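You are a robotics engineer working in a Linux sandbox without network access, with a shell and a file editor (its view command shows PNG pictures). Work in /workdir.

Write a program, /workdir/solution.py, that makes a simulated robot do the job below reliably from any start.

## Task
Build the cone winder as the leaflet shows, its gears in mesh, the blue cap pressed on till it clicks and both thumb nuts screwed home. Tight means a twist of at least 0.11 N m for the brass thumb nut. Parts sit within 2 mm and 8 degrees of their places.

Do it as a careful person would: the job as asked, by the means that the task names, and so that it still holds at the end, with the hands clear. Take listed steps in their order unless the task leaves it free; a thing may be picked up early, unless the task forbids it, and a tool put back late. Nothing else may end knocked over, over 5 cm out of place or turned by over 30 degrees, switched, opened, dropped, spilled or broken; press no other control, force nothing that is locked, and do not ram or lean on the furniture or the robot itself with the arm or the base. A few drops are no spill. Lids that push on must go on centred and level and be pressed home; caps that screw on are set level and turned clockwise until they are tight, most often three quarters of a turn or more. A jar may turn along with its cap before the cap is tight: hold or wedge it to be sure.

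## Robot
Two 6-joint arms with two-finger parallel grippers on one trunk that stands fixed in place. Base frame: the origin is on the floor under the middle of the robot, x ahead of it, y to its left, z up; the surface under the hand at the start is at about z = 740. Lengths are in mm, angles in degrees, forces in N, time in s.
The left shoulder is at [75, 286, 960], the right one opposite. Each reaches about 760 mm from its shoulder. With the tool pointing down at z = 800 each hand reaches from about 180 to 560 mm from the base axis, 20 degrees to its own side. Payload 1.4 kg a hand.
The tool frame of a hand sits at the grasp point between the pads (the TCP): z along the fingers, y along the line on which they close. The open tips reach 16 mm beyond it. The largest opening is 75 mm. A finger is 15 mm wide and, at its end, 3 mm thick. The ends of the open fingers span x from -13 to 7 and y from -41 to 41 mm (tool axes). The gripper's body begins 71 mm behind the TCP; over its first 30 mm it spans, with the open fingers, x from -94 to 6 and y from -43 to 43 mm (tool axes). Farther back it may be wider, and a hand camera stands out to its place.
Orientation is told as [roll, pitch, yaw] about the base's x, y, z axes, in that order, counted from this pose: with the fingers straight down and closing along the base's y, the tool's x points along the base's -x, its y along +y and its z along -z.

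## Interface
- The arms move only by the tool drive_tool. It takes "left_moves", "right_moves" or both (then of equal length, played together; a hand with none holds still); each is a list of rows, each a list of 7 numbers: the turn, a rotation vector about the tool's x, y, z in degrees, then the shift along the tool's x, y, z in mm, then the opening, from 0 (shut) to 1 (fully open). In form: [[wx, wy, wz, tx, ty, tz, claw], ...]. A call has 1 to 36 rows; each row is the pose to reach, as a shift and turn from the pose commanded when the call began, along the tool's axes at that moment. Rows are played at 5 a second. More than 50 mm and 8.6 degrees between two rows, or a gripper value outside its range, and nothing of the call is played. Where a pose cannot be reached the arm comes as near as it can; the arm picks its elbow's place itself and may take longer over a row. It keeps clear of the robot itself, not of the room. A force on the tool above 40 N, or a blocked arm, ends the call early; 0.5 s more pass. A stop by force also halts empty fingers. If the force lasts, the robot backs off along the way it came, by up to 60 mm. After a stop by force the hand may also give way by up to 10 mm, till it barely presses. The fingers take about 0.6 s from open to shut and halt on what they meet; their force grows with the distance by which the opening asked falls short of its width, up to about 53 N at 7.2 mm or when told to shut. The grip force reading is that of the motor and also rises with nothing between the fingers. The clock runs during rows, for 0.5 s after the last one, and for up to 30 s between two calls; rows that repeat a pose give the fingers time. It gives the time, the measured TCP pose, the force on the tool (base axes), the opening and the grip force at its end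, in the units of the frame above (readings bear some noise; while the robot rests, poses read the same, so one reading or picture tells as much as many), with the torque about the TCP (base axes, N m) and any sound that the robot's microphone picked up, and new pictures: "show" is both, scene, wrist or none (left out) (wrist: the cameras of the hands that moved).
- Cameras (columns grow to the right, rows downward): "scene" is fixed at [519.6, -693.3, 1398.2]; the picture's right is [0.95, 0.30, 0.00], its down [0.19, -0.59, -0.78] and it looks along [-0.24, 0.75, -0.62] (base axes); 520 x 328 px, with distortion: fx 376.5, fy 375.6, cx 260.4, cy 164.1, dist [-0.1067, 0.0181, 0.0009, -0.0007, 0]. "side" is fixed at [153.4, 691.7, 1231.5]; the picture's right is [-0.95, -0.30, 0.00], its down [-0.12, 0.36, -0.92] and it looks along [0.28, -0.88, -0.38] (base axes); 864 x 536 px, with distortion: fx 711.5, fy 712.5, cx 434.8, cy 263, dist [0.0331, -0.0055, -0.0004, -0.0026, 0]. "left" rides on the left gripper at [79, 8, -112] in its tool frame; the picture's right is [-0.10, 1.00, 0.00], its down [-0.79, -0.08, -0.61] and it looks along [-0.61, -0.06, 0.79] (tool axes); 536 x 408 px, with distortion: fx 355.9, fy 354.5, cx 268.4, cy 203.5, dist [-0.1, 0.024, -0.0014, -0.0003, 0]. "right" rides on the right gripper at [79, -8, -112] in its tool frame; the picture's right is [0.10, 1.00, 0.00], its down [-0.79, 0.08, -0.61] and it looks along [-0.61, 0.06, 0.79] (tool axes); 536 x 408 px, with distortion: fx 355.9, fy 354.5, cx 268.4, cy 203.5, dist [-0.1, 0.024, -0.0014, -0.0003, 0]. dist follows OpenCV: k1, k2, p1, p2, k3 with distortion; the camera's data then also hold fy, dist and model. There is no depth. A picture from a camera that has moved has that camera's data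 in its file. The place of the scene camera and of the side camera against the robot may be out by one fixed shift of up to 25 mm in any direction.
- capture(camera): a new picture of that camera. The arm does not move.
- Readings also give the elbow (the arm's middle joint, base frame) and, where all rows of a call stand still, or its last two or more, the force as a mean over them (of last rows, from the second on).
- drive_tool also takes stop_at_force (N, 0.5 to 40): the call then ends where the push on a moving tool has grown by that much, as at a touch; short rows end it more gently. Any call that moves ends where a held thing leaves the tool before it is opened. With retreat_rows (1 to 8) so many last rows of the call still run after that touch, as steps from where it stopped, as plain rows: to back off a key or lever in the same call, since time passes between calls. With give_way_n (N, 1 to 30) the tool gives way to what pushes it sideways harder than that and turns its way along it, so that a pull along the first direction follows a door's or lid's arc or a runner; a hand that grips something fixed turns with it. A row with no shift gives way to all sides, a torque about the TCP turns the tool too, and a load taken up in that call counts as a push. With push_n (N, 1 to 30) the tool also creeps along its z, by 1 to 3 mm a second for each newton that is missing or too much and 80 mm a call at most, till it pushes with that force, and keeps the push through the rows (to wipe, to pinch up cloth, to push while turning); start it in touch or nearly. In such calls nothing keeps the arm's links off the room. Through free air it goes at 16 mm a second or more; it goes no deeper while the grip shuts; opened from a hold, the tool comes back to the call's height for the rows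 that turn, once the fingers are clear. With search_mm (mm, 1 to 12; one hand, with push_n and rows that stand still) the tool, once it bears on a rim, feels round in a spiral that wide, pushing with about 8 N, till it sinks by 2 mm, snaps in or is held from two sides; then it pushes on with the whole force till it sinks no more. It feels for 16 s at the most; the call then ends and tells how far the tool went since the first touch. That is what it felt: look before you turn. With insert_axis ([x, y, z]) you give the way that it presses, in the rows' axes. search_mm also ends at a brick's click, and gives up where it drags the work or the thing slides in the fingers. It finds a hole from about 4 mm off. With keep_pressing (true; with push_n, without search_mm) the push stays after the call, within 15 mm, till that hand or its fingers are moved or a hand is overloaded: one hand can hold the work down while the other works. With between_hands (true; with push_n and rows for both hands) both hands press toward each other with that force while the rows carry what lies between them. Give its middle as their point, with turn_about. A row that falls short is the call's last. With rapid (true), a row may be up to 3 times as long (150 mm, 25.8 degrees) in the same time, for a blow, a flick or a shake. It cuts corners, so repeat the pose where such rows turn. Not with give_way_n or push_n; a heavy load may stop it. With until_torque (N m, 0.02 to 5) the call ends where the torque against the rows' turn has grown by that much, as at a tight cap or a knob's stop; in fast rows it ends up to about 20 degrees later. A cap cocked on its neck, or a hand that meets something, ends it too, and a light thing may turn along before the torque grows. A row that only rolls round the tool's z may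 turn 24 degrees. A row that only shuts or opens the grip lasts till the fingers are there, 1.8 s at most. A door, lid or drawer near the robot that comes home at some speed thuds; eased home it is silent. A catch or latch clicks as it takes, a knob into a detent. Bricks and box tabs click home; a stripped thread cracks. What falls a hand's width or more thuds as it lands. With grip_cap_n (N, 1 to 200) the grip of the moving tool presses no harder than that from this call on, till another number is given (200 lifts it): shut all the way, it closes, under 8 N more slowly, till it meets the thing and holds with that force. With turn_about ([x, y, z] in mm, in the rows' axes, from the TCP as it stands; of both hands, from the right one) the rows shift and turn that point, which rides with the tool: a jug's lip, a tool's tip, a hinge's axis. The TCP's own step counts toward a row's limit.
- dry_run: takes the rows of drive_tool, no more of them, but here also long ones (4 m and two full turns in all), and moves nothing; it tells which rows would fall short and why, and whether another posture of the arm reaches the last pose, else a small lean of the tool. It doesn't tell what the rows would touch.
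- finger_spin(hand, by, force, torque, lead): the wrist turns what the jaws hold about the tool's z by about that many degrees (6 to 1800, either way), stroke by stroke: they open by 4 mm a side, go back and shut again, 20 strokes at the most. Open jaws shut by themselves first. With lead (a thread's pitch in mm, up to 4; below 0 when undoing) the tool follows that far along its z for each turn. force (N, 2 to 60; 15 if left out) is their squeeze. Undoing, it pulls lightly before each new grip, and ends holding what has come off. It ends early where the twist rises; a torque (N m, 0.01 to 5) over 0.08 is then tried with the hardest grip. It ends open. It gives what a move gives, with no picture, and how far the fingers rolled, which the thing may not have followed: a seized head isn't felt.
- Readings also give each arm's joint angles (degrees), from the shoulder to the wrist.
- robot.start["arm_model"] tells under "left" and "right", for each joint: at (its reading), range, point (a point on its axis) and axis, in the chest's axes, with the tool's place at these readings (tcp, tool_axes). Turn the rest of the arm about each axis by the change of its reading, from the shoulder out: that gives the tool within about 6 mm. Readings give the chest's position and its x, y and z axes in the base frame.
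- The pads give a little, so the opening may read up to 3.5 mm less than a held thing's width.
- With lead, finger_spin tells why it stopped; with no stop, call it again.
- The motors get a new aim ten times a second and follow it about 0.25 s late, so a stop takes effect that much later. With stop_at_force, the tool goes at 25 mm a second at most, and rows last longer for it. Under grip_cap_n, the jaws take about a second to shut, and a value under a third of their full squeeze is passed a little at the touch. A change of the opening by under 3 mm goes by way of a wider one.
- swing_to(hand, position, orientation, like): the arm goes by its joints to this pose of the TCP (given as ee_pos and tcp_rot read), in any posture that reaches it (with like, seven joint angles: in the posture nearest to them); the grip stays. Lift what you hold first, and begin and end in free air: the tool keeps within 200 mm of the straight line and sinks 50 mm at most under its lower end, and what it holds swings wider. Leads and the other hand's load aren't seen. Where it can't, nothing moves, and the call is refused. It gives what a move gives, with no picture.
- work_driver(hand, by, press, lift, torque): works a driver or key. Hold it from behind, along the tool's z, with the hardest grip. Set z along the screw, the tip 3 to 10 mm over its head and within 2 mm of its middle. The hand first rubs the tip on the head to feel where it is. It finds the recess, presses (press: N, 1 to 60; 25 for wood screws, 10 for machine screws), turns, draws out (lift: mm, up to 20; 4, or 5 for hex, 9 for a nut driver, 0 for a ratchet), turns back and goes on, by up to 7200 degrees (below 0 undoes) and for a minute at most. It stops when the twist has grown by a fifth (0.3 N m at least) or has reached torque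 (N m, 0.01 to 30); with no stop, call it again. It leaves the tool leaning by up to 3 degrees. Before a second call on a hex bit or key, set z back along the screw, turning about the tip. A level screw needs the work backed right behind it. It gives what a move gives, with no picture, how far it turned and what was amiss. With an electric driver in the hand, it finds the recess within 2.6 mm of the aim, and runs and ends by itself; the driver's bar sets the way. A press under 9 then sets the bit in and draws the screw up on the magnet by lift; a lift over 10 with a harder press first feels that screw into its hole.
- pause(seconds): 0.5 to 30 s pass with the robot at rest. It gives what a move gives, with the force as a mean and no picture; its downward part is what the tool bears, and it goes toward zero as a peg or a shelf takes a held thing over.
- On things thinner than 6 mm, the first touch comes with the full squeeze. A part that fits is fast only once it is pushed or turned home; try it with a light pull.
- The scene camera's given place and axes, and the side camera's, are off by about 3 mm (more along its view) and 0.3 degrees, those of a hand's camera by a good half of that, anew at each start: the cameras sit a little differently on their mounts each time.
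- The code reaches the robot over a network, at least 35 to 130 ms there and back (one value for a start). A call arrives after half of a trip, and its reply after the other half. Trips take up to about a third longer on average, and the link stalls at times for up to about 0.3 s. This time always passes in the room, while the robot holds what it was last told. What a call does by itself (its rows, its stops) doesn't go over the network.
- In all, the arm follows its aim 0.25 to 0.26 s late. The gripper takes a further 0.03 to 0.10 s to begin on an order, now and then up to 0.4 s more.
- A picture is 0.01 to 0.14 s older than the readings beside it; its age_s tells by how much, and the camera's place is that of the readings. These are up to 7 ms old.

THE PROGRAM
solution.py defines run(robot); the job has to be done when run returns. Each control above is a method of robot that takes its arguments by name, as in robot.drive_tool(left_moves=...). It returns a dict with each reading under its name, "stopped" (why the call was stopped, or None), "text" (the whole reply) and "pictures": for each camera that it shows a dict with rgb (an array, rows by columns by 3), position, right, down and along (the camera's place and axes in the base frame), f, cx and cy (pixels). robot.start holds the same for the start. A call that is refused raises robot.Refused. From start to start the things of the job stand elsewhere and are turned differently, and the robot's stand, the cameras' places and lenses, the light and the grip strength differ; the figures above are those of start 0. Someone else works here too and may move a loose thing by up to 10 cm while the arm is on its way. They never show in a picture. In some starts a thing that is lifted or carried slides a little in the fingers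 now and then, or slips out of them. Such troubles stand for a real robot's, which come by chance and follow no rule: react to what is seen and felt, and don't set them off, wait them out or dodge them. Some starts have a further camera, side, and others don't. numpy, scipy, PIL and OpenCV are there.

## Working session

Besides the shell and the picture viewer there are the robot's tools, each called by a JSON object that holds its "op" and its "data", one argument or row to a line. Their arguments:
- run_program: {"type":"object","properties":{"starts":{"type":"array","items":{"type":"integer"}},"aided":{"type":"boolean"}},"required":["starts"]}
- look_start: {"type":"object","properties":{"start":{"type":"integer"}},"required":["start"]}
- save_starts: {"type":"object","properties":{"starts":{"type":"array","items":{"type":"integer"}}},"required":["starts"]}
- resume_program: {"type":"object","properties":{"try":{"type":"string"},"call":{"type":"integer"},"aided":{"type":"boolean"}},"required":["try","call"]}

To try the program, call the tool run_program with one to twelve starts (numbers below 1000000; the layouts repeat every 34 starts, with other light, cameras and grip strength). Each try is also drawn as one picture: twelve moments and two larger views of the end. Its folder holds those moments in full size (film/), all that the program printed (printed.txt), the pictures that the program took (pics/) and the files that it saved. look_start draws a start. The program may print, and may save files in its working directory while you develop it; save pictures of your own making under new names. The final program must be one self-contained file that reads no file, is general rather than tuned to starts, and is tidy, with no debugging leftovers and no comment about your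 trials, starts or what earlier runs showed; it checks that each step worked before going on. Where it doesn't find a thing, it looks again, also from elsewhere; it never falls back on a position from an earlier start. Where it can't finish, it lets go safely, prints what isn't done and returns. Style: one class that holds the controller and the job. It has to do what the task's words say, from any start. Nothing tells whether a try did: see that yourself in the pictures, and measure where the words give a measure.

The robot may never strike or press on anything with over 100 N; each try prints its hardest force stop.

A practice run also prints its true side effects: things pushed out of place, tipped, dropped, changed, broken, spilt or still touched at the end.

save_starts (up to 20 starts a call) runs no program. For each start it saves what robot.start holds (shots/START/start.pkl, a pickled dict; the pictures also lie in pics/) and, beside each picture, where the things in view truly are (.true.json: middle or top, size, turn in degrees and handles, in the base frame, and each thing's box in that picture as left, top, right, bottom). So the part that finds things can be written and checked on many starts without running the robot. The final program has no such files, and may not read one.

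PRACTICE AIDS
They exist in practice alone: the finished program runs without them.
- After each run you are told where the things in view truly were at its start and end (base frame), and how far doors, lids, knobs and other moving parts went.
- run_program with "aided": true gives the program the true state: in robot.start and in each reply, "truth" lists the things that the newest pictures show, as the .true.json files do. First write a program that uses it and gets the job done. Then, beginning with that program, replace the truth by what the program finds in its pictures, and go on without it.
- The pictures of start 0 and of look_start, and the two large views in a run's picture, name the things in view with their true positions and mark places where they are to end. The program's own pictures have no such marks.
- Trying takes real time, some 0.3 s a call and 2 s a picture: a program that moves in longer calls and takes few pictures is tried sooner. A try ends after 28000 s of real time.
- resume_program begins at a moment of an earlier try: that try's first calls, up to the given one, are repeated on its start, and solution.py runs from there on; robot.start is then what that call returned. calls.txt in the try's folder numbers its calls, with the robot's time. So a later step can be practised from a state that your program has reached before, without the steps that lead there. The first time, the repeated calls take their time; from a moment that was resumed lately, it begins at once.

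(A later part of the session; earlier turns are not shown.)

```bash
cd /workdir/dev; sed -n 1,380p src/e_job.py
```

```text
# ---------------------------------------------------------------- the job

TILTS = np.arange(0, 46, 5.0)
HEADINGS = np.arange(-126, 127, 6.0)
TILT_RANGE = (-33, 45)
NUT_SPARE = 18


class Trouble(Exception):
    """A step didn't work out. One that a new try is unlikely to mend uses up several tries."""

    def __init__(self, text, tries=1):
        super().__init__(text)
        self.tries = tries


class WinderBuilder:
    def __init__(self, robot):
        self.robot = robot
        self.arms = [make_arm(robot.start, side) for side in ("right", "left")]
        self.base = None
        self.parts = [Record(kind=kind, pose=None, seated=False, last_place=None, handled=False, tried=[])
                      for kind in KINDS]
        self.reply = robot.start

    # ------------------------------------------------------------ moving

    def take_readings(self, reply):
        self.reply = reply
        for arm in self.arms:
            arm.joints = solve(arm, read_pose(reply, arm.side), np.array(reply[arm.side + "_joint angles"])[JOINTS])
            arm.gap = reply[arm.side + "_finger_gap"]

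    def play(self, arm, commands, opening=None, **options):
        """Command the tool through poses, one a row. Returns whether a tight grip's twist or the arm's reach ended it."""
        arm.opening = arm.opening if opening is None else opening
        path = []
        for command in commands:
            path += between(path[-1] if path else arm.command, command)
        for first in range(0, len(path), 36):
            some, back = path[first:first + 36], inverse(arm.command)
            rows = [[*turn_of(step[:3, :3]).tolist(), *step[:3, 3].tolist(), float(arm.opening / WIDEST)]
                    for step in (back @ pose for pose in some)]
            self.take_readings(self.robot.drive_tool(**{arm.side + "_moves": rows}, **options))
            stopped = self.reply["stopped"] or ""
            short = "out of reach" in self.reply["text"]
            arm.command = read_pose(self.reply, arm.side) if stopped else some[-1]
            if short and not stopped:
                self.anchor(arm)
            if arm.held and (arm.gap < arm.held.grip.width / 2 or "left the tool" in stopped):
                part = arm.held.part
                part.pose, part.last_place, part.tried = None, self.load(arm)[:2, 3], []
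                arm.sag, arm.held = arm.held.sag, None
                raise Trouble(f"the {part.kind.name} slipped out of the fingers")
            if stopped and "torque grew" not in stopped and "left the tool" not in stopped:
                raise Trouble(f"the {arm.side} hand was held up")
            if stopped or short:
                return True
        return False

    def anchor(self, arm):
        """Command the tool to where it stands, after a call that fell short has left the robot's aim unknown."""
        joints = np.clip(arm.joints + FRICTION * arm.sides + arm.sag, *(arm.limits + [2, -2]).T)
        arm.command = forward(arm, joints)[0]
        angles = Rotation.from_matrix(arm.command[:3, :3] @ FINGERS_DOWN).as_euler("xyz", degrees=True)
        with suppress(self.robot.Refused):
            self.robot.swing_to(hand=arm.side, position=arm.command[:3, 3].tolist(), orientation=angles.tolist(),
                                like=self.reply[arm.side + "_joint angles"])

    def follow(self, arm, path, opening=None, touching=False, **options):
        """Move through joint readings, one a row, leading each joint by its friction and its sag."""
        leads, last = [], arm.joints
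        for joints in path:
            arm.sides = np.clip(arm.sides + (joints - last) / 0.2, -1, 1)
            leads.append(joints + FRICTION * arm.sides + arm.sag)
            last = joints
        stopped = self.play(arm, forward(arm, np.clip(leads, *(arm.limits + [1, -1]).T))[0], opening, **options)
        if not (touching or stopped):
            behind = last - arm.joints
            most = 1 + np.maximum(-np.sign(behind) * arm.sag, 0)
            arm.sag = np.clip(arm.sag + np.clip(behind, -most, most) / 2, -MOST_SAG, MOST_SAG)
        return stopped

    def trace(self, arm, poses, **options):
        """Move the tool through poses, one a row."""
        return self.follow(arm, aim(arm, np.array(poses), arm.sides, np.tile(arm.joints, (len(poses), 1))), **options)

    def glide(self, arm, pose, step=10.0, **options):
        """Move the tool along a straight line, easing into its end."""
        start = true_tool(arm)
        poses = [start, *between(start, pose, step)]
        return self.trace(arm, [*poses[1:-1], nudge(pose, offset(pose, poses[-2]) / 3), pose], **options)

    def settle(self, arm, pose, tolerance=1.2):
        """Come to a pose in free air, and try again while the arm comes to rest beside it."""
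        for _ in range(3):
            if np.linalg.norm(offset(true_tool(arm), pose) * [1, 1, 0.4, 0.4, 0.4, 0.4]) > tolerance:
                self.glide(arm, pose)

    def grasp(self, arm, opening, force=200):
        """Move the fingers only."""
        self.play(arm, [arm.command], opening, grip_cap_n=force)

    def travel(self, arm, goal, opening=None):
        """Go to a pose over everything that stands in the way, and no higher."""
        for other in self.arms:
            if other is not arm and not other.parked:
                self.park(other)
        self.cross(arm, goal, opening)
        arm.parked = False

    def park(self, arm):
        self.cross(arm, hand_pose((290, 400 * arm.outward, 960), 10 * arm.outward, 0), None)
        arm.parked = True

    def cross(self, arm, goal, opening):
        start = true_tool(arm)
        gaps = [arm.gap] if opening in (None, arm.opening) else np.linspace(arm.gap, opening, 3)
        if np.abs(offset(start, goal)).max() < 1 and len(gaps) == 1:
            return
        wanted, best = 12 if arm.calibrated else 40, None
        for stops in self.routes(arm, start, goal):
            tools = true_tool(arm, joint_path(arm, stops, 3))
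            room = np.min([self.clearance(tools, gap, arm.held, floor=0) for gap in gaps], axis=0)
            route = Record(stops=stops, room=min(room.min(), wanted), at_ends=min(room[0], room[-1]))
            if best is None or route.room > best.room + (len(stops) > 2):
                best = route
            if best.room >= wanted or (len(stops) > 2 and best.room > route.at_ends - 2):
                break
        self.note("  route", len(best.stops), best.room, best.at_ends) if best.room < wanted or len(best.stops) > 2 else None
        if best.room < min(0, best.at_ends - 2):
            raise Trouble(f"the {arm.side} hand has no free way")
        rise = [*aim(arm, np.array(between(start, best.stops[0], 25)))]
        descent = [*aim(arm, np.array(between(best.stops[-1], goal, 20)))] if best.stops[-1] is not goal else []
        if len(gaps) > 1 and best.stops[0] is not start:
            self.follow(arm, rise)
            rise = rise[-1:]
        self.follow(arm, [*rise, *joint_path(arm, best.stops)[1:], *descent], opening)
        if np.linalg.norm(offset(true_tool(arm), goal)[:3]) > 30:
            raise Trouble(f"the {arm.side} hand didn't get where it was sent")

    def routes(self, arm, start, goal):
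        """Ways from over one pose to over another: the direct ones from low to high, then those round a corner."""
        for level in np.arange(min(start[2, 3], goal[2, 3]), max(start[2, 3], goal[2, 3], 1000) + 1, 15):
            first, last = (self.reachable_over(arm, pose, level) for pose in (start, goal))
            yield first, last
        corners = np.array([frame((*(far * way), 0)) @ end for far in (70, 150) for end in (last, first) for way in circle(8)])
        for corner in corners[strain(arm, corners) < 100]:
            yield first, self.reachable_over(arm, corner, 930), last

    @staticmethod
    def reachable_over(arm, pose, level):
        """The pose raised toward a level as far as the arm reaches."""
        lifts = np.linspace(level - pose[2, 3], 0, 9)
        if lifts[0] < 1:
            return pose
        poses = np.array([raised(pose, lift) for lift in lifts])
        return next(iter(poses[strain(arm, poses) < 100]), pose)

    # ------------------------------------------------------------ room for the hand

    def standing(self, but=None):
        """The shapes and poses of all known things that rest on the table or on the base."""
        held = [arm.held.part for arm in self.arms if arm.held]
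        things = [(part.kind.model, part.pose) for part in self.parts
                  if part.pose is not None and all(part is not other for other in (but, *held))]
        return things + ([(BASE.model, self.base)] if self.base is not None else [])

    def clearance(self, tools, gap, held=None, but=None, floor=30):
        """The least distance of the hand, and of what it holds, from all things, for an array of tool poses.

        For the hand's body the table counts as higher by floor. The fingers and their load may come down to it.
        """
        fingers, body = hand_points(gap)
        load = [carry(held.pose, solid.corners) for solid in held.part.kind.model.solids
                if solid.corners is not None] if held else []
        local = np.vstack([body, fingers, *load]).astype(np.float32)
        points = local @ np.swapaxes(tools[:, :3, :3], 1, 2).astype(np.float32) + tools[:, None, :3, 3].astype(np.float32)
        heights = points[..., 2] - TABLE - np.where(np.arange(len(local)) < len(body), floor, -10)
        least = np.minimum(heights, distance_over(TRUNK, points)).min(1)
        lowest, highest = points.min((0, 1)), points.max((0, 1))
        if self.base is not None:
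            least = np.minimum(least, distance_over(SURROUNDINGS, carry(inverse(self.base), points)).min(1))
        for model, pose in self.standing(but):
            if np.all((pose[:2, 3] > lowest[:2] - 130) & (pose[:2, 3] < highest[:2] + 130)):
                least = np.minimum(least, distance_to(model, carry(inverse(pose), points), lean_of(pose) < 45).min(1))
        return least

    def awkwardness(self, arm, part, pose, lift, spare):
        """A cost for each tilt and heading with which an arm may hold a part at a pose and rise from there."""
        kind = part.kind
        tools = np.array([grip_pose(kind.grip, pose, yaw, tilt) for tilt in TILTS for yaw in HEADINGS])
        cost = np.maximum(strain(arm, tools), strain(arm, frame((0, 0, lift)) @ tools) / 2)
        able = cost < 100
        if able.any():
            room = self.clearance(tools[able], kind.grip.width + spare, but=part)
            room = np.minimum(room, distance_over(kind.model, carry(inverse(pose) @ tools[able], hand_points(0)[1])).min(1))
            eyes = (tools[able] @ arm.mount)[:, :3, 3] + [0, 0, lift]
            unseen = hidden(eyes, carry(pose, [0, 0, lift + kind.height / 2]), self.blockers(part), 5)
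            cost[able] += crowding(room) + 3 * unseen
        return cost.reshape(len(TILTS), len(HEADINGS))

    def plan(self, part, seat):
        """How to take a part: straight to its seat or, if one grip can't do that, to a better place on the table."""
        plan = self.plan_mounting(part, seat) if lean_of(part.pose) < UPRIGHT else None
        return plan if plan and plan.cost < 100 else self.plan_righting(part)

    def plan_mounting(self, part, seat):
        """The cheapest way to take a part and set it on a seat with one grip, unlike those that were tried in vain."""
        kind, plans = part.kind, []
        for arm in self.arms:
            taking = self.awkwardness(arm, part, part.pose, rise_over(kind, kind.grip, part.pose) + 25, 12)
            release = raised(seat.pose, seat.drop)
            setting = self.awkwardness(arm, part, release, TABLE + seat.top + 14 - release[2, 3], 5)
            twist = yaw_of(seat.pose) - yaw_of(part.pose)
            twists = np.arange(-240, 241, 6.0) if not seat.period else twist + seat.period * np.arange(
                -(400 // seat.period), 400 // seat.period + 1)
            firsts = HEADINGS if kind.grip.yaws is None else wrap(yaw_of(part.pose) + np.array(kind.grip.yaws))
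            lasts = firsts[:, None] + twists
            for tilt, take, put in zip(TILTS, taking, setting):
                cost = (np.interp(firsts, HEADINGS, take, 200, 200)[:, None] + np.interp(lasts, HEADINGS, put, 200, 200)
                        + (np.abs(firsts[:, None]) + np.abs(lasts)) / 100 + (tilt / 30) ** 2)
                for old in part.tried:
                    alike = np.exp(-np.square((firsts[:, None] - old.first) / 25)) + np.exp(-np.square((lasts - old.last) / 25))
                    cost += (old.arm is arm) * np.exp(-np.square((tilt - old.tilt) / 12)) * alike
                row, column = np.unravel_index(np.argmin(cost), cost.shape)
                plans.append(Record(cost=cost[row, column], arm=arm, grip=kind.grip, tilt=tilt, first=firsts[row],
                                    last=lasts[row, column], mounts=True))
        return min(plans, key=lambda plan: plan.cost)

    def plan_righting(self, part):
        """The cheapest way to take a part across its axis, so that tilting the hand can stand it on its foot."""
        kind, pose = part.kind, part.pose
        along = np.degrees(np.arctan2(pose[1, 2], pose[0, 2]))
        ways = np.array([(yaw, tilt) for yaw in (*HEADINGS, along, wrap(along + 180)) for tilt in np.arange(-35, 46, 5.0)])
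        askew = np.abs(np.sin(np.radians(ways[:, 0] - along))) * np.hypot(*pose[:2, 2])
        (yaws, tilts), askew = ways[askew < 0.16].T, askew[askew < 0.16]
        plans = []
        for (height, width), below in product(kind.fall.holds, (2, 5, 8)):
            hold = Record(width=width, at=np.r_[kind.grip.at[:2], height], below=below, yaws=None)
            tools = np.array([grip_pose(hold, pose, yaw, tilt) for yaw, tilt in zip(yaws, tilts)])
            needed = tilt_of(inverse(pose) @ tools)
            left = np.abs(needed - np.clip(needed, *TILT_RANGE))
            own = np.min([distance_to(kind.model, carry(inverse(pose) @ frame((0, 0, lift)) @ tools,
                                                        np.vstack(hand_points(width + spare)))).min(1) - spare / 4
                          for lift, spare in ((0, 4), (0, 14), (10, 14), (20, 14), (35, 14))], axis=0)
            cost = (toppling(kind, left)
                    + np.interp(own, (-4, -2, 1), (200, 10, 0)) + np.square(askew / 0.1) + (8 - below) / 3
                    + np.interp(carry(pose, hold.at)[2] - below - TABLE, (0, 3), (10, 0), 200) + (tilts / 30) ** 2
                    + crowding(self.clearance(tools, width + 12, but=part, floor=5)))
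            for arm in self.arms:
                total = cost + np.maximum(strain(arm, tools), strain(arm, frame((0, 0, 50)) @ tools) / 2) + sum(
                    2 * (old.arm is arm) * np.exp(-np.square((tilts - old.tilt) / 12) - np.square((yaws - old.first) / 25))
                    for old in part.tried)
                best = np.argmin(total)
                plans.append(Record(cost=total[best], arm=arm, grip=hold, tilt=tilts[best], first=yaws[best],
                                    last=yaws[best], mounts=False))
        return min(plans, key=lambda plan: plan.cost)

    # ------------------------------------------------------------ seeing

    def calibrate_camera(self, arm, picture):
        """Find where the camera sits on the hand, from the outline of the open fingers."""
        view, outline = make_view(picture, arm.given_mount), finger_outline(arm.gap)
        best = max((fit(view, outline, np.eye(4), spread_of(1.7, 1.7, 1.7, 0.17, 0.17, 0.17), (5, 3, 2), start=frame(step))
                    for step in box_corners(*[(-2.5, 0, 2.5)] * 3)), key=lambda result: result.support)
        arm.mount = inverse(best.pose) @ arm.given_mount
        return best.support > 0.6

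    def blockers(self, but=None):
        return [planes for model, pose in self.standing(but) if model is not BASE.model or but is not BASE
                for planes in placed(model.hulls, pose)]

    def aim_view(self, view):
        """Set a view's camera where the arm's present calibration puts it."""
        view.tool = true_tool(view.arm, view.joints, view.sides)
        self.shift_view(view, view.tool)

    @staticmethod
    def shift_view(view, tool):
        view.tool, view.eye, view.blockers = tool, tool @ view.arm.mount, placed(hand_hulls(view.gap), tool)

    def look(self, arm, touching=False):
        """Take a picture. Where it shows the base, that corrects the camera's pose and, in free air, the arm's errors."""
        picture = self.robot.capture(camera=arm.side)["pictures"][arm.side]
        arm.joints = solve(arm, camera_pose(picture) @ inverse(arm.given_mount), arm.joints)
        view = make_view(picture, None)
        view.arm, view.joints, view.sides, view.gap, view.on_base = arm, arm.joints, arm.sides, arm.gap, False
        kept = np.exp(-np.abs(arm.joints - arm.last_look).max() / 30)
        fade = np.r_[np.ones(27), np.full(6, kept)]
        arm.errors, arm.last_look = arm.errors * fade, arm.joints
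        arm.spread = arm.spread * np.outer(fade, fade) + spread_of(*np.zeros(27), *LOCAL_SPREAD) * (1 - kept ** 2)
        self.aim_view(view)
        start = None
        if not arm.calibrated:
            found = search_base(view)
            if found is None or found.support < 0.55 or found.count < 50:
                return view
            if self.base is None:
                self.base = self.level_base(view, found.pose)
            start = found.pose
        self.sight_base(view, start, touching)
        return view

    @staticmethod
    def level_base(view, seen):
        """Where the base stands, given that it lies level on the table and that the camera errs mostly at the wrist."""
        wrist = carry(view.tool, [-44, 0, -200])
        return upright([*(wrist + seen[:3, :3].T @ (seen[:3, 3] - wrist))[:2], TABLE])

    def sight_base(self, view, start, touching):
        arm = view.arm
        trials = arm.errors + np.vstack([np.zeros(33), np.eye(33) * 0.01])
        tools = true_tool(arm, view.joints, view.sides, trials)
        slope = offset(self.base, tools[0] @ inverse(tools[1:]) @ self.base).T / 0.01
        loose = spread_of(3, 3, 3, 0.6, 0.6, 0.6) if touching else spread_of(0.2, 0.2, 0.2, 0.04, 0.04, 0.04)
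        spread = slope @ arm.spread @ slope.T + loose
        blockers = self.blockers(BASE)
        if arm.held:
            blockers += placed(arm.held.part.kind.model.hulls, view.tool @ arm.held.pose)
        reaches = (3, 2) if start is not None else (8, 5, 3, 2)
        result = fit(view, BASE.model, self.base, spread, reaches, blockers, start)
        if result.support < 0.55 and result.share > 0.15 and start is None:
            steps = [np.r_[step, 0, 0, 0] for step in box_corners((-4, 0, 4), (-4, 0, 4), [0])]
            rough = max((fit(view, BASE.model, self.base, 4 * spread, (6, 4, 2.5, 2), blockers, nudge(self.base, step))
                         for step in steps), key=lambda result: result.count)
            result = fit(view, BASE.model, self.base, spread, (2, 2), blockers, rough.pose)
        view.base_fit = result
        if result.support < 0.5 or result.count < 15:
            return
        if not touching:
            gain = arm.spread @ slope.T @ np.linalg.inv(spread)
            arm.errors = arm.errors + gain @ offset(self.base, result.pose)
            arm.spread = arm.spread - gain @ (spread - result.spread) @ gain.T
            arm.calibrated = True
        view.on_base = True
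        self.shift_view(view, self.base @ inverse(result.pose) @ view.tool)

    def viewpoint(self, arm, point, height, tilt=0.0):
        """A pose whose camera has a point in the clear part of its picture, from as near to a height and tilt as it can.

        Returns its cost and the pose.
        """
        bearing = np.degrees(np.arctan2(*(np.asarray(point[:2]) - arm.points[0, :2])[::-1]))
        poses, costs = [], []
        for lean in np.arange(tilt, 41, 5):
            pose = hand_pose((0, 0, 0), np.clip(bearing, -35, 35), lean)
            eye, ray = (pose @ arm.mount)[:3, 3], pose[:3, :3] @ turn([0, -22, 0])[:, 2]
            for change in (-40, -20, 0, 20, 40, 60):
                poses.append(frame(point - ray * (height + change) / -ray[2] - eye) @ pose)
                costs.append(0.06 * (lean - tilt) + abs(change) / 30)
        poses = np.array(poses)
        costs = costs + strain(arm, poses) + 10 * np.maximum(14 - self.clearance(poses, 0), 0)
        return costs.min(), poses[np.argmin(costs)]

    def overlook(self, point, height, tilt=0.0):
        """Look down at a point with the hand that does so best."""
        options = [(*self.viewpoint(arm, np.array(point), height, tilt), arm) for arm in self.arms]
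        _, pose, arm = min(options, key=lambda option: option[0] + option[2].parked)
        self.travel(arm, pose, 0)
        return self.look(arm)

    def vantage(self, arm, tool, point, gap):
        """The pose nearest to the given one, but farther back or higher, whose camera has a point well in its picture."""
        back = turn([0, 0, heading_of(tool)])[:, 0] * -1
        steps = np.array([back * far + (0, 0, up) for far in range(0, 150, 10) for up in (0, 20, 40, 60)])
        poses = np.array([frame(step) @ tool for step in steps])
        seen = inverse(poses @ arm.mount) @ [*point, 1]
        aside = np.degrees(np.arctan2(-seen[:, 1], seen[:, 2]))
        cost = (np.linalg.norm(steps, axis=1) + 30 * np.maximum(aside - 22, 0) + 10 * strain(arm, poses)
                + 100 * np.maximum(7 - self.clearance(poses, gap, arm.held), 0))
        return poses[np.argmin(cost)]

    def survey(self, parts):
        """Look over the table with both hands till the parts have been seen from two places. Returns whether they were."""
        spots = [(0, 480, -90, 0), (1, 480, 0, 0), (1, 340, 110, -10), (0, 350, -210, -10), (0, 500, -250, 0),
                 (0, 320, -40, -10), (1, 520, 140, 0), (1, 330, -20, -10), (0, 560, -100, 0), (1, 560, 20, 0)]
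        views, sightings = [], []
        for part in parts:
            part.pose = None
```

```bash
cd /workdir/dev; sed -n 380,740p src/e_job.py
```

```text
            part.pose = None
        for index, x, y, tilt in spots:
            arm = self.arms[index]
            self.travel(arm, self.viewpoint(arm, np.array([x, y, TABLE]), 320, tilt)[1], 0)
            views.append(self.look(arm))
            while views and all(arm.calibrated for arm in self.arms):
                view = views.pop()
                if not view.on_base:
                    self.aim_view(view)
                kinds = {part.kind.name: part.kind for part in parts if part.pose is None}.values()
                sightings += search_table(view, kinds, self.blockers())
                self.identify(parts, sightings, 0.75)
            if all(part.pose is not None for part in parts):
                return True
        if not all(arm.calibrated for arm in self.arms):
            raise Trouble("the base wasn't found")
        self.identify(parts, sightings, 0.4)
        return False

    def identify(self, parts, sightings, needed):
        """Give each part the free place that its sightings speak for most, if their scores add up to enough.

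        From afar the brass gear's hub looks like a nut, so the nuts wait for that gear.
        """
        for part in parts:
            hub_unplaced = part.kind is NUT and self.part(BRASS_GEAR).pose is None
            if part.pose is not None or (hub_unplaced and needed > 0.5):
                continue
            found = [result for result in sightings if result.kind is part.kind and self.is_free(result.pose[:3, 3])]
            groups = [[other for other in found if np.linalg.norm(offset(one.pose, other.pose)[:2]) < 10] for one in found]
            best = max(groups, key=lambda group: sum(result.score - 0.1 for result in group), default=[])
            if sum(result.score for result in best) > needed:
                pose = max(best, key=lambda result: result.score).pose
                part.pose = upright([*pose[:2, 3], TABLE], yaw_of(pose))

    def is_free(self, place):
        return all(distance_over(model, carry(inverse(pose), [[*place[:2], TABLE - 50]]))[0] > 4
                   for model, pose in self.standing())

    def locate(self, view, part, needed=0.3):
        """Find a loose part at or near its last place. Returns its pose, or None."""
        kind, blockers, stands = part.kind, self.blockers(part), lean_of(part.pose) < UPRIGHT
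        on_table = stands and part.pose[2, 3] < TABLE + 8
        found = search_part(view, kind, part.pose[:2, 3], (25, 25), blockers) if on_table else []
        priors = [part.pose] + [upright([*result.pose[:2, 3], TABLE], yaw_of(result.pose))
                                for result in found[:1] if result.score > 0.3]
        unsure, lean = 1 if view.on_base else 3, 0.3 if stands else 2
        spread = spread_of(4, 4, unsure, lean, lean, 4) + depth_spread(view, part.pose, unsure)
        best = best_fit(view, kind.model, priors, spread, (5, 3, 2, 2), blockers)
        if best.support < 0.45:
            priors = [best.pose, *(frame(step) @ part.pose for step in box_corners((-5, 0, 5), (-5, 0, 5), (-unsure, unsure)))]
            best = best_fit(view, kind.model, priors, spread, (6, 4, 2.5, 2), blockers)
        self.note("located", kind.name, best.support, offset(part.pose, best.pose), self.true_of(kind))
        if best.support < needed:
            return None
        return best.pose @ upright(yaw=square_turn(kind, [(view, best.pose)], blockers) if kind is LARGE_GEAR else 0)

    def see_neighbours(self, view, part):
        """Correct the places of the loose parts that a view shows near a part. Returns the largest correction."""
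        moved = 0.0
        for other in self.parts:
            if other is part or other.seated or other.pose is None:
                continue
            near = np.linalg.norm(offset(part.pose, other.pose)[:2]) < 130
            if near and sight(view, other.kind.model, other.pose, self.blockers(other)).share > 0.6:
                pose = self.locate(view, other, 0.45)
                if pose is not None:
                    moved, other.pose = max(moved, np.linalg.norm(offset(other.pose, pose)[:2])), pose
        return moved

    def see_held(self, view, thorough=False):
        """Measure how the held part sits in the fingers, between which it may slide and swing.

        Returns how far it has moved there, or None if it isn't made out.
        """
        held, blockers = view.arm.held, self.blockers()
        prior, pad, model = view.tool @ held.pose, carry(view.tool, PAD), held.part.kind.model
        heading = heading_of(view.tool)
        spread = spread_about(prior, pad, spread_of(0.8, 0.5, 0.8, 0.6, 2, 2), heading)
        result = fit(view, model, prior, spread, (6, 4, 2.5, 2), blockers)
        self.note("held", view.arm.gap, result.support, result.count, offset(prior, result.pose), self.true_of(held.part.kind))
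        if thorough or result.support < 0.85 * held.support:
            twist = 120 / model.solids[0].count if model.solids[0].kind == "teeth" else 7
            twisted = [turned(prior, pad, yaw) for yaw in ((-twist, 0, twist) if held.part.kind.period else (0,))]
            axes = turn([0, 0, heading])
            priors = [frame(pad + axes @ [ahead, 0, -down], turn(axes[:, 1] * swing)) @ frame(-pad) @ pose
                      for pose in twisted for ahead in (-3, 3) for down in (-3, 0, 3, 6, 10, 14) for swing in (-10, 0, 10)]
            spread = spread_about(prior, pad, spread_of(3, 0.7, 3, 1.5, 6, 6), heading)
            near, taken = result, view.tool @ held.taken
            result = best_of([near, *(fit(view, model, pose, spread, (6, 4, 2.5, 2), blockers) for pose in priors)],
                             lambda other: 0.05 * (other is not near) + np.linalg.norm(offset(taken, other.pose)[3:]) / 100)
            self.note("  wider", result.support, result.count, offset(prior, result.pose))
        if result.support < 0.3:
            return None
        held.pose, held.support = inverse(view.tool) @ result.pose, result.support
        return np.linalg.norm(carry(result.pose @ inverse(prior), pad) - pad)

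    def see_seated(self, view, part, seat):
        """Look whether a part is on its shaft, and whether it is down on its seat."""
        kind = part.kind
        lifts = np.r_[np.arange(-seat.sinks, 15, 3.5), TABLE + seat.top - seat.pose[2, 3]]
        yaws = kind.yaws if len(kind.yaws) < 15 else (0,)
        droops = (0, 4, 8) if kind is CRANK else (0,)
        start = upright(seat.pose[:3, 3], yaw_of(seat.pose if part.pose is None else part.pose))
        priors = [raised(start, lift + droop / 5) @ frame(axes=turn([0, -droop, yaw]))
                  for yaw in yaws for lift in lifts for droop in droops]
        lean = 2 if kind is CRANK else 0.5
        best = best_fit(view, kind.model, priors, spread_of(0.8, 0.8, 1.5, lean, lean, 3), blockers=self.blockers(part))
        self.note("seated", kind.name, best.support, best.count, offset(seat.pose, best.pose), self.true_of(kind))
        height = best.pose[2, 3] - seat.pose[2, 3]
        part.seated = best.support > 0.35 and -4 - seat.sinks < height < 4
        height = np.clip(height, -seat.sinks, 0) if part.seated else height
        part.pose = upright(start[:3, 3] + [0, 0, height], yaw_of(best.pose))
        if best.support <= 0.35:
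            part.pose = None

    def see_square(self, seat):
        """Turn a seat as its gear's square is turned. The teeth tell the fine turn, close views of the square the rest."""
        gear, sightings = self.part(seat.gear), []
        kind, blockers = gear.kind, self.blockers(gear)
        for tilt in (15, 30):
            view = self.peer(gear, tilt)
            starts = [gear.pose] if sightings else [gear.pose @ upright(yaw=yaw) for yaw in kind.yaws]
            best = best_fit(view, kind.model, starts, spread_of(0.7, 0.7, 1, 0.3, 0.3, 3), blockers=blockers)
            if best.support > 0.35:
                sightings.append((view, best.pose))
                gear.pose = upright(gear.pose[:3, 3], yaw_of(best.pose))
        if not sightings:
            raise Trouble(f"the {kind.name} isn't made out on its shaft")
        gear.pose = gear.pose @ upright(yaw=square_turn(kind, sightings, blockers))
        seat.pose = upright(seat.pose[:3, 3], seat.yaw + wrap(yaw_of(gear.pose) - seat.yaw, 90))
        self.note("square", best.support, yaw_of(seat.pose), self.true_of(kind))

    def peer(self, part, tilt):
        """Look closely at a part between open fingers, from as near to a tilt as there is room for."""
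        point, options = carry(part.pose, [0, 0, part.kind.height]), []
        ways = np.array(list(product(range(-60, 61, 20), TILTS, range(25, 100, 18), (10, 30, 50))))
        tools = np.array([hand_pose(point + [0, 0, up], yaw, lean) @ frame((back, 0, 0)) for yaw, lean, up, back in ways])
        common = np.abs(ways - [0, tilt, 25, 10]) @ [0.01, 0.1, 0.05, 0.02] + crowding(self.clearance(tools, 50) - 5)
        for arm in self.arms:
            unseen = hidden((tools @ arm.mount)[:, :3, 3], point - [12, 0, 0], self.blockers(part), 5)
            cost = common + strain(arm, tools) + 10 * unseen
            options.append((cost.min() + arm.parked, arm, tools[np.argmin(cost)]))
        _, arm, tool = min(options, key=lambda option: option[0])
        self.travel(arm, tool, 50)
        return self.look(arm)

    def find(self, part, seat):
        """Look for a part that isn't where it was: on its shaft, round its last place, and all over the table."""
        place = self.base[:2, 3] if part.last_place is None else part.last_place
        for height, tilt in ((200, 0), (150, 25)):
            if part.pose is None and part.handled:
                self.see_seated(self.overlook(seat.pose[:3, 3], height, tilt), part, seat)
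        if part.pose is None and part.handled:
            self.search_round(part, place)
        for parts in ([part], [other for other in self.parts if not other.seated]):
            if part.pose is None and not self.survey(parts) and part.pose is not None:
                self.examine(part)
        if part.pose is None:
            self.search_round(part, place + (25, 25))
        if part.pose is None:
            raise Trouble(f"the {part.kind.name} wasn't found", 6)
        if np.linalg.norm(part.pose[:2, 3] - place) > 15:
            part.tried = []

    def search_round(self, part, place):
        """Look round a place for a part that may have fallen, and examine what seems to be it."""
        examined = []
        for step in ((0, 0), (-110, 0), (110, 0), (-50, 170), (-50, -170), (-210, 0), (70, 170), (70, -170)):
            middle = np.clip(place + step, *np.transpose(BENCH))
            view = self.overlook([*middle, TABLE], 250)
            grounds = [(middle, (130, 150), TABLE), (self.base[:2, 3], (60, 105), TABLE + PLATE)]
            sightings = search_fallen(view, part.kind, grounds, known_scene(view, self.standing()))
            self.note("sightings", [(s.pose[:3, 3].round().tolist(), round(lean_of(s.pose)), round(s.score, 2)) for s in sightings[:3]], self.true_of(part.kind))
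            for sighting in [sighting for sighting in sightings if sighting.score > 0.36][:6]:
                core = carry(sighting.pose, part.kind.fall.core)
                if all(np.linalg.norm(core - other) > 25 for other in examined):
                    examined.append(core)
                    part.pose = sighting.pose
                    self.examine(part)
                    if part.pose is not None:
                        return

    def examine(self, part):
        """Look closely, from above and at a slant, how a part rests near its supposed place, if it is there at all."""
        kind, core = part.kind, carry(part.pose, part.kind.fall.core)
        view = self.overlook(core, 170)
        grounds = [(core[:2], (35, 35), level) for level in (TABLE, TABLE + PLATE)]
        guesses = [guess for guess in search_fallen(view, kind, grounds, known_scene(view, self.standing(part)))
                   if guess.score > 0.28][:15]
        if guesses:
            part.pose = guesses[0].pose
            view = self.overlook(carry(part.pose, kind.fall.core), 130, 25)
            scene = known_scene(view, self.standing(part))
        part.pose, most = None, 0
        for guess in guesses:
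            spread = guess.spread + spread_of(2, 2, 1.5, 3, 3, 3)
            check = judge(view, kind, fit(view, kind.model, guess.pose, spread, (8, 5, 3, 2), scene.hulls), scene)
            stands = lean_of(check.pose) < UPRIGHT
            evidence = (guess.evidence + check.evidence) * (1.15 if stands else 1)
            if guess.score + check.score > 0.72 and evidence > most:
                part.pose = upright([*check.pose[:2, 3], guess.level], yaw_of(check.pose)) if stands else check.pose
                most = evidence
                self.note("  guess", check.pose[:3, 3], lean_of(guess.pose), lean_of(check.pose), guess.score, check.score, evidence)
        self.note("examined", len(guesses), part.pose is not None, self.true_of(kind))

    # ------------------------------------------------------------ taking a part

    def opening_at(self, tool, part, grip):
        """The opening that leaves the fingers the most room, both to a part between them and to the things around."""
        return max((min(grip.width + spare, WIDEST) for spare in (14, 18, 22)),
                   key=lambda gap: min((gap - grip.width) / 2, self.clearance(tool[None], gap, but=part, floor=0)[0]))

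    def reach_for(self, part, seat):
        """Bring an open hand over a loose part, in a way that suits its seat. Returns the plan."""
        kind = part.kind
        for _ in range(4):
            plan = self.plan(part, seat)
            self.note("plan", kind.name, plan.arm.side, plan.tilt, plan.first, plan.last, plan.cost)
            self.note("  righting", plan.grip.at[2], plan.grip.below, lean_of(part.pose)) if not plan.mounts else None
            if plan.cost > 100:
                raise Trouble(f"no hand can take the {kind.name} to its place", 4)
            part.tried.append(plan)
            target = grip_pose(plan.grip, part.pose, plan.first, plan.tilt)
            over, opening = raised(target, rise_over(kind, plan.grip, part.pose) + 25), self.opening_at(target, part, plan.grip)
            self.travel(plan.arm, self.vantage(plan.arm, over, part.pose[:3, 3], opening), opening)
            view = self.look(plan.arm)
            before, part.last_place, part.pose = part.pose, part.pose[:2, 3], self.locate(view, part)
            if part.pose is None:
                break
            twist = wrap(yaw_of(part.pose) - yaw_of(before), seat.period) if seat.period and plan.mounts else 0.0
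            moved = max(np.linalg.norm(offset(before, part.pose)[:2]), self.see_neighbours(view, part))
            if abs(twist) < 11 and moved < 8 and lean_of(inverse(before) @ part.pose) < 5:
                plan.first += twist if plan.grip.yaws else 0.0
                return plan
            part.tried.pop()
        raise Trouble(f"the {kind.name} isn't where it was")

    @staticmethod
    def hold(arm, part, grip, pose, support=0.5):
        """Count a part as held, at a pose in the tool's frame."""
        arm.held = Record(part=part, grip=grip, pose=pose, taken=pose, support=support, sag=arm.sag)

    def pick(self, part, seat):
        """Take a loose part and lift it a little. Returns the plan."""
        plan, kind = self.reach_for(part, seat), part.kind
        arm, target = plan.arm, grip_pose(plan.grip, part.pose, plan.first, plan.tilt)
        over = raised(target, rise_over(kind, plan.grip, part.pose) + 8)
        self.travel(arm, over)
        self.settle(arm, over, 2.5)
        part.handled = True
        self.glide(arm, raised(target, 2), step=8)
        self.glide(arm, target)
        self.settle(arm, target, 1.5)
        view = self.look(arm)
        found = best_fit(view, kind.model, [frame(step) @ part.pose for step in 2.5 * np.c_[[(0, 0), *circle(4)], np.zeros(5)]],
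                         spread_of(2, 2, 0.7, 0.2, 0.2, 2) + depth_spread(view, part.pose, 1.5), (6, 4, 2.5, 2),
                         self.blockers(part))
        self.note("at grip", found.support, offset(view.tool, grip_pose(plan.grip, found.pose, plan.first, plan.tilt)))
        if found.support < 0.25:
            raise Trouble(f"the {kind.name} isn't between the fingers")
        part.pose = found.pose
        self.grasp(arm, 0)
        self.hold(arm, part, plan.grip, squeezed(inverse(view.tool) @ part.pose, plan.grip), found.support)
        self.settle(arm, raised(true_tool(arm), 20), 4)
        slid = self.see_held(self.look(arm))
        if slid is None or slid > 4:
            raise Trouble(f"the {kind.name} slid in the fingers")
        return plan

    # ------------------------------------------------------------ setting a part

    @staticmethod
    def load(arm):
        """The pose of the part that an arm holds."""
        return true_tool(arm) @ arm.held.pose

    @staticmethod
    def tool_at(arm, pose, height=None):
        """The tool's pose that holds its part at a pose, or over it at a height above the table."""
        return raised(pose, 0 if height is None else TABLE + height - pose[2, 3]) @ inverse(arm.held.pose)

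    def bring(self, plan, seat):
        """Carry the held part over its seat. Returns the pose there that suits the hand best."""
        arm, goal = plan.arm, seat.pose
        twist = wrap(plan.last - heading_of(self.tool_at(arm, goal)))
        goal = goal @ upright(yaw=twist - wrap(twist, seat.period) if seat.period else twist)
        over = self.tool_at(arm, goal, seat.top + 14)
        vantage = self.vantage(arm, over, [goal[0, 3] + 25, goal[1, 3], TABLE + PLATE], arm.gap)
        if np.linalg.norm(offset(over, vantage)[:3]) > 35:
            self.travel(arm, vantage)
            self.see_held(self.look(arm))
        self.travel(arm, over)
        if self.see_held(self.look(arm)) is None and self.see_held(self.look(arm)) is None:
            raise Trouble(f"the {arm.held.part.kind.name} can't be made out in the fingers")
        return goal

    def lower(self, arm, goal, height, step=6.0, **options):
        """Move the held part along the upright through a pose to a height. Returns the height that it reached."""
        start = self.load(arm)[2, 3] - TABLE
        levels = np.linspace(start, height, int(abs(height - start) / step) + 2)
        self.trace(arm, [self.tool_at(arm, goal, level) for level in (*levels[1:-1], (levels[-2] + 2 * height) / 3, height)],
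                   touching=True, **options)
        self.note("  lowered to", height, offset(raised(goal, TABLE + height - goal[2, 3]), self.load(arm)), self.reply[arm.side + "_force"], arm.gap)
        return self.load(arm)[2, 3] - TABLE

    def push(self, arm, goal, height, step=6.0):
        """Lower the held part to a height, and aim deeper while friction holds it up. Returns the height that it reached."""
        for deeper in (1, 7, 14):
            reached = self.lower(arm, goal, height - deeper, step)
            if reached < height + 1.5:
                break
        return reached

    def wiggle(self, arm, goal, height, twist):
        """Press the held part toward a height, circling round a pose and twisting to and fro."""
        poses = [frame((*(2.5 * step), 0)) @ goal @ upright(yaw=twist * step[1]) for step in circle(12 if twist else 8)]
        self.trace(arm, [self.tool_at(arm, pose, height) for pose in (*poses, goal)], touching=True)

    def work_down(self, arm, goal, height):
        """Push a part with a square hole down to a height, and wiggle it where it jams."""
        for _ in range(3):
            if self.push(arm, goal, height) < height + 5:
                return
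            self.wiggle(arm, goal, height - 5, 6)
        raise Trouble(f"the {arm.held.part.kind.name} jams above its seat")

    def find_hole(self, arm, goal, top, catch=2.2, depth=7.0, twists=(0,)):
        """Feel for a tip with the held part's hole. After each miss, slide across where the tip is then most likely.

        Returns the goal with the twist at which the part went on.
        """
        spots = table_grid((0, 0), (6, 6), 0.5) * [1, 1, 0]
        near = np.exp(-np.square(spots[:, None] - spots).sum(2) / (catch ** 2 + 2))
        odds = np.outer([0.25 if twist else 1 for twist in twists], (1 + np.square(spots).sum(1) / 8) ** -2.5)
        outward = turn([0, 0, heading_of(true_tool(arm))])[:, 0]
        skid = np.clip((tilt_of(true_tool(arm)) - 15) / 4, 0, 7)
        for attempt in range(10 + 2 * len(twists)):
            row, column = np.unravel_index(np.argmax(odds @ near), odds.shape)
            drag, twisted = (7 - skid) * (attempt > 0), goal @ upright(yaw=twists[row])
            aimed = frame(spots[column] - outward * (0.2 * skid + 0.35 * drag)) @ twisted
            self.settle(arm, self.tool_at(arm, aimed, top + 4), 1.5)
            self.trace(arm, [self.tool_at(arm, aimed, top + height) for height in (1, -1.5, -2.5)], touching=True)
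            first = offset(goal, self.load(arm))[:2]
            self.trace(arm, [self.tool_at(arm, frame(outward * drag * share) @ aimed, top - reach)
                             for share, reach in zip(np.linspace(0, 1, 6), (5, 7, 8, 9, 9, 9))], touching=True)
            last, sunk = offset(goal, self.load(arm))[:2], TABLE + top - self.load(arm)[2, 3]
            self.note("  hole", attempt, twists[row], first, last, sunk)
            if 1 < sunk < depth / 2:
                self.wiggle(arm, frame((*last, 0)) @ twisted, top - 12, 1.5 * max(twists))
                last, sunk = offset(goal, self.load(arm))[:2], TABLE + top - self.load(arm)[2, 3]
                self.note("  rubbed", last, sunk)
            if sunk > depth / 2 and np.linalg.norm(last) < 6:
                return twisted
            if sunk < -8:
                break
            way = np.linspace(first, last, 8)
            odds[row] *= 1 - 0.85 * np.exp(-np.square(np.square(spots[:, None, :2] - way).sum(2).min(1) / catch ** 2))
            self.lower(arm, aimed, top + 8)
            if attempt % 2:
                self.see_held(self.look(arm), thorough=attempt % 4 == 3)
```

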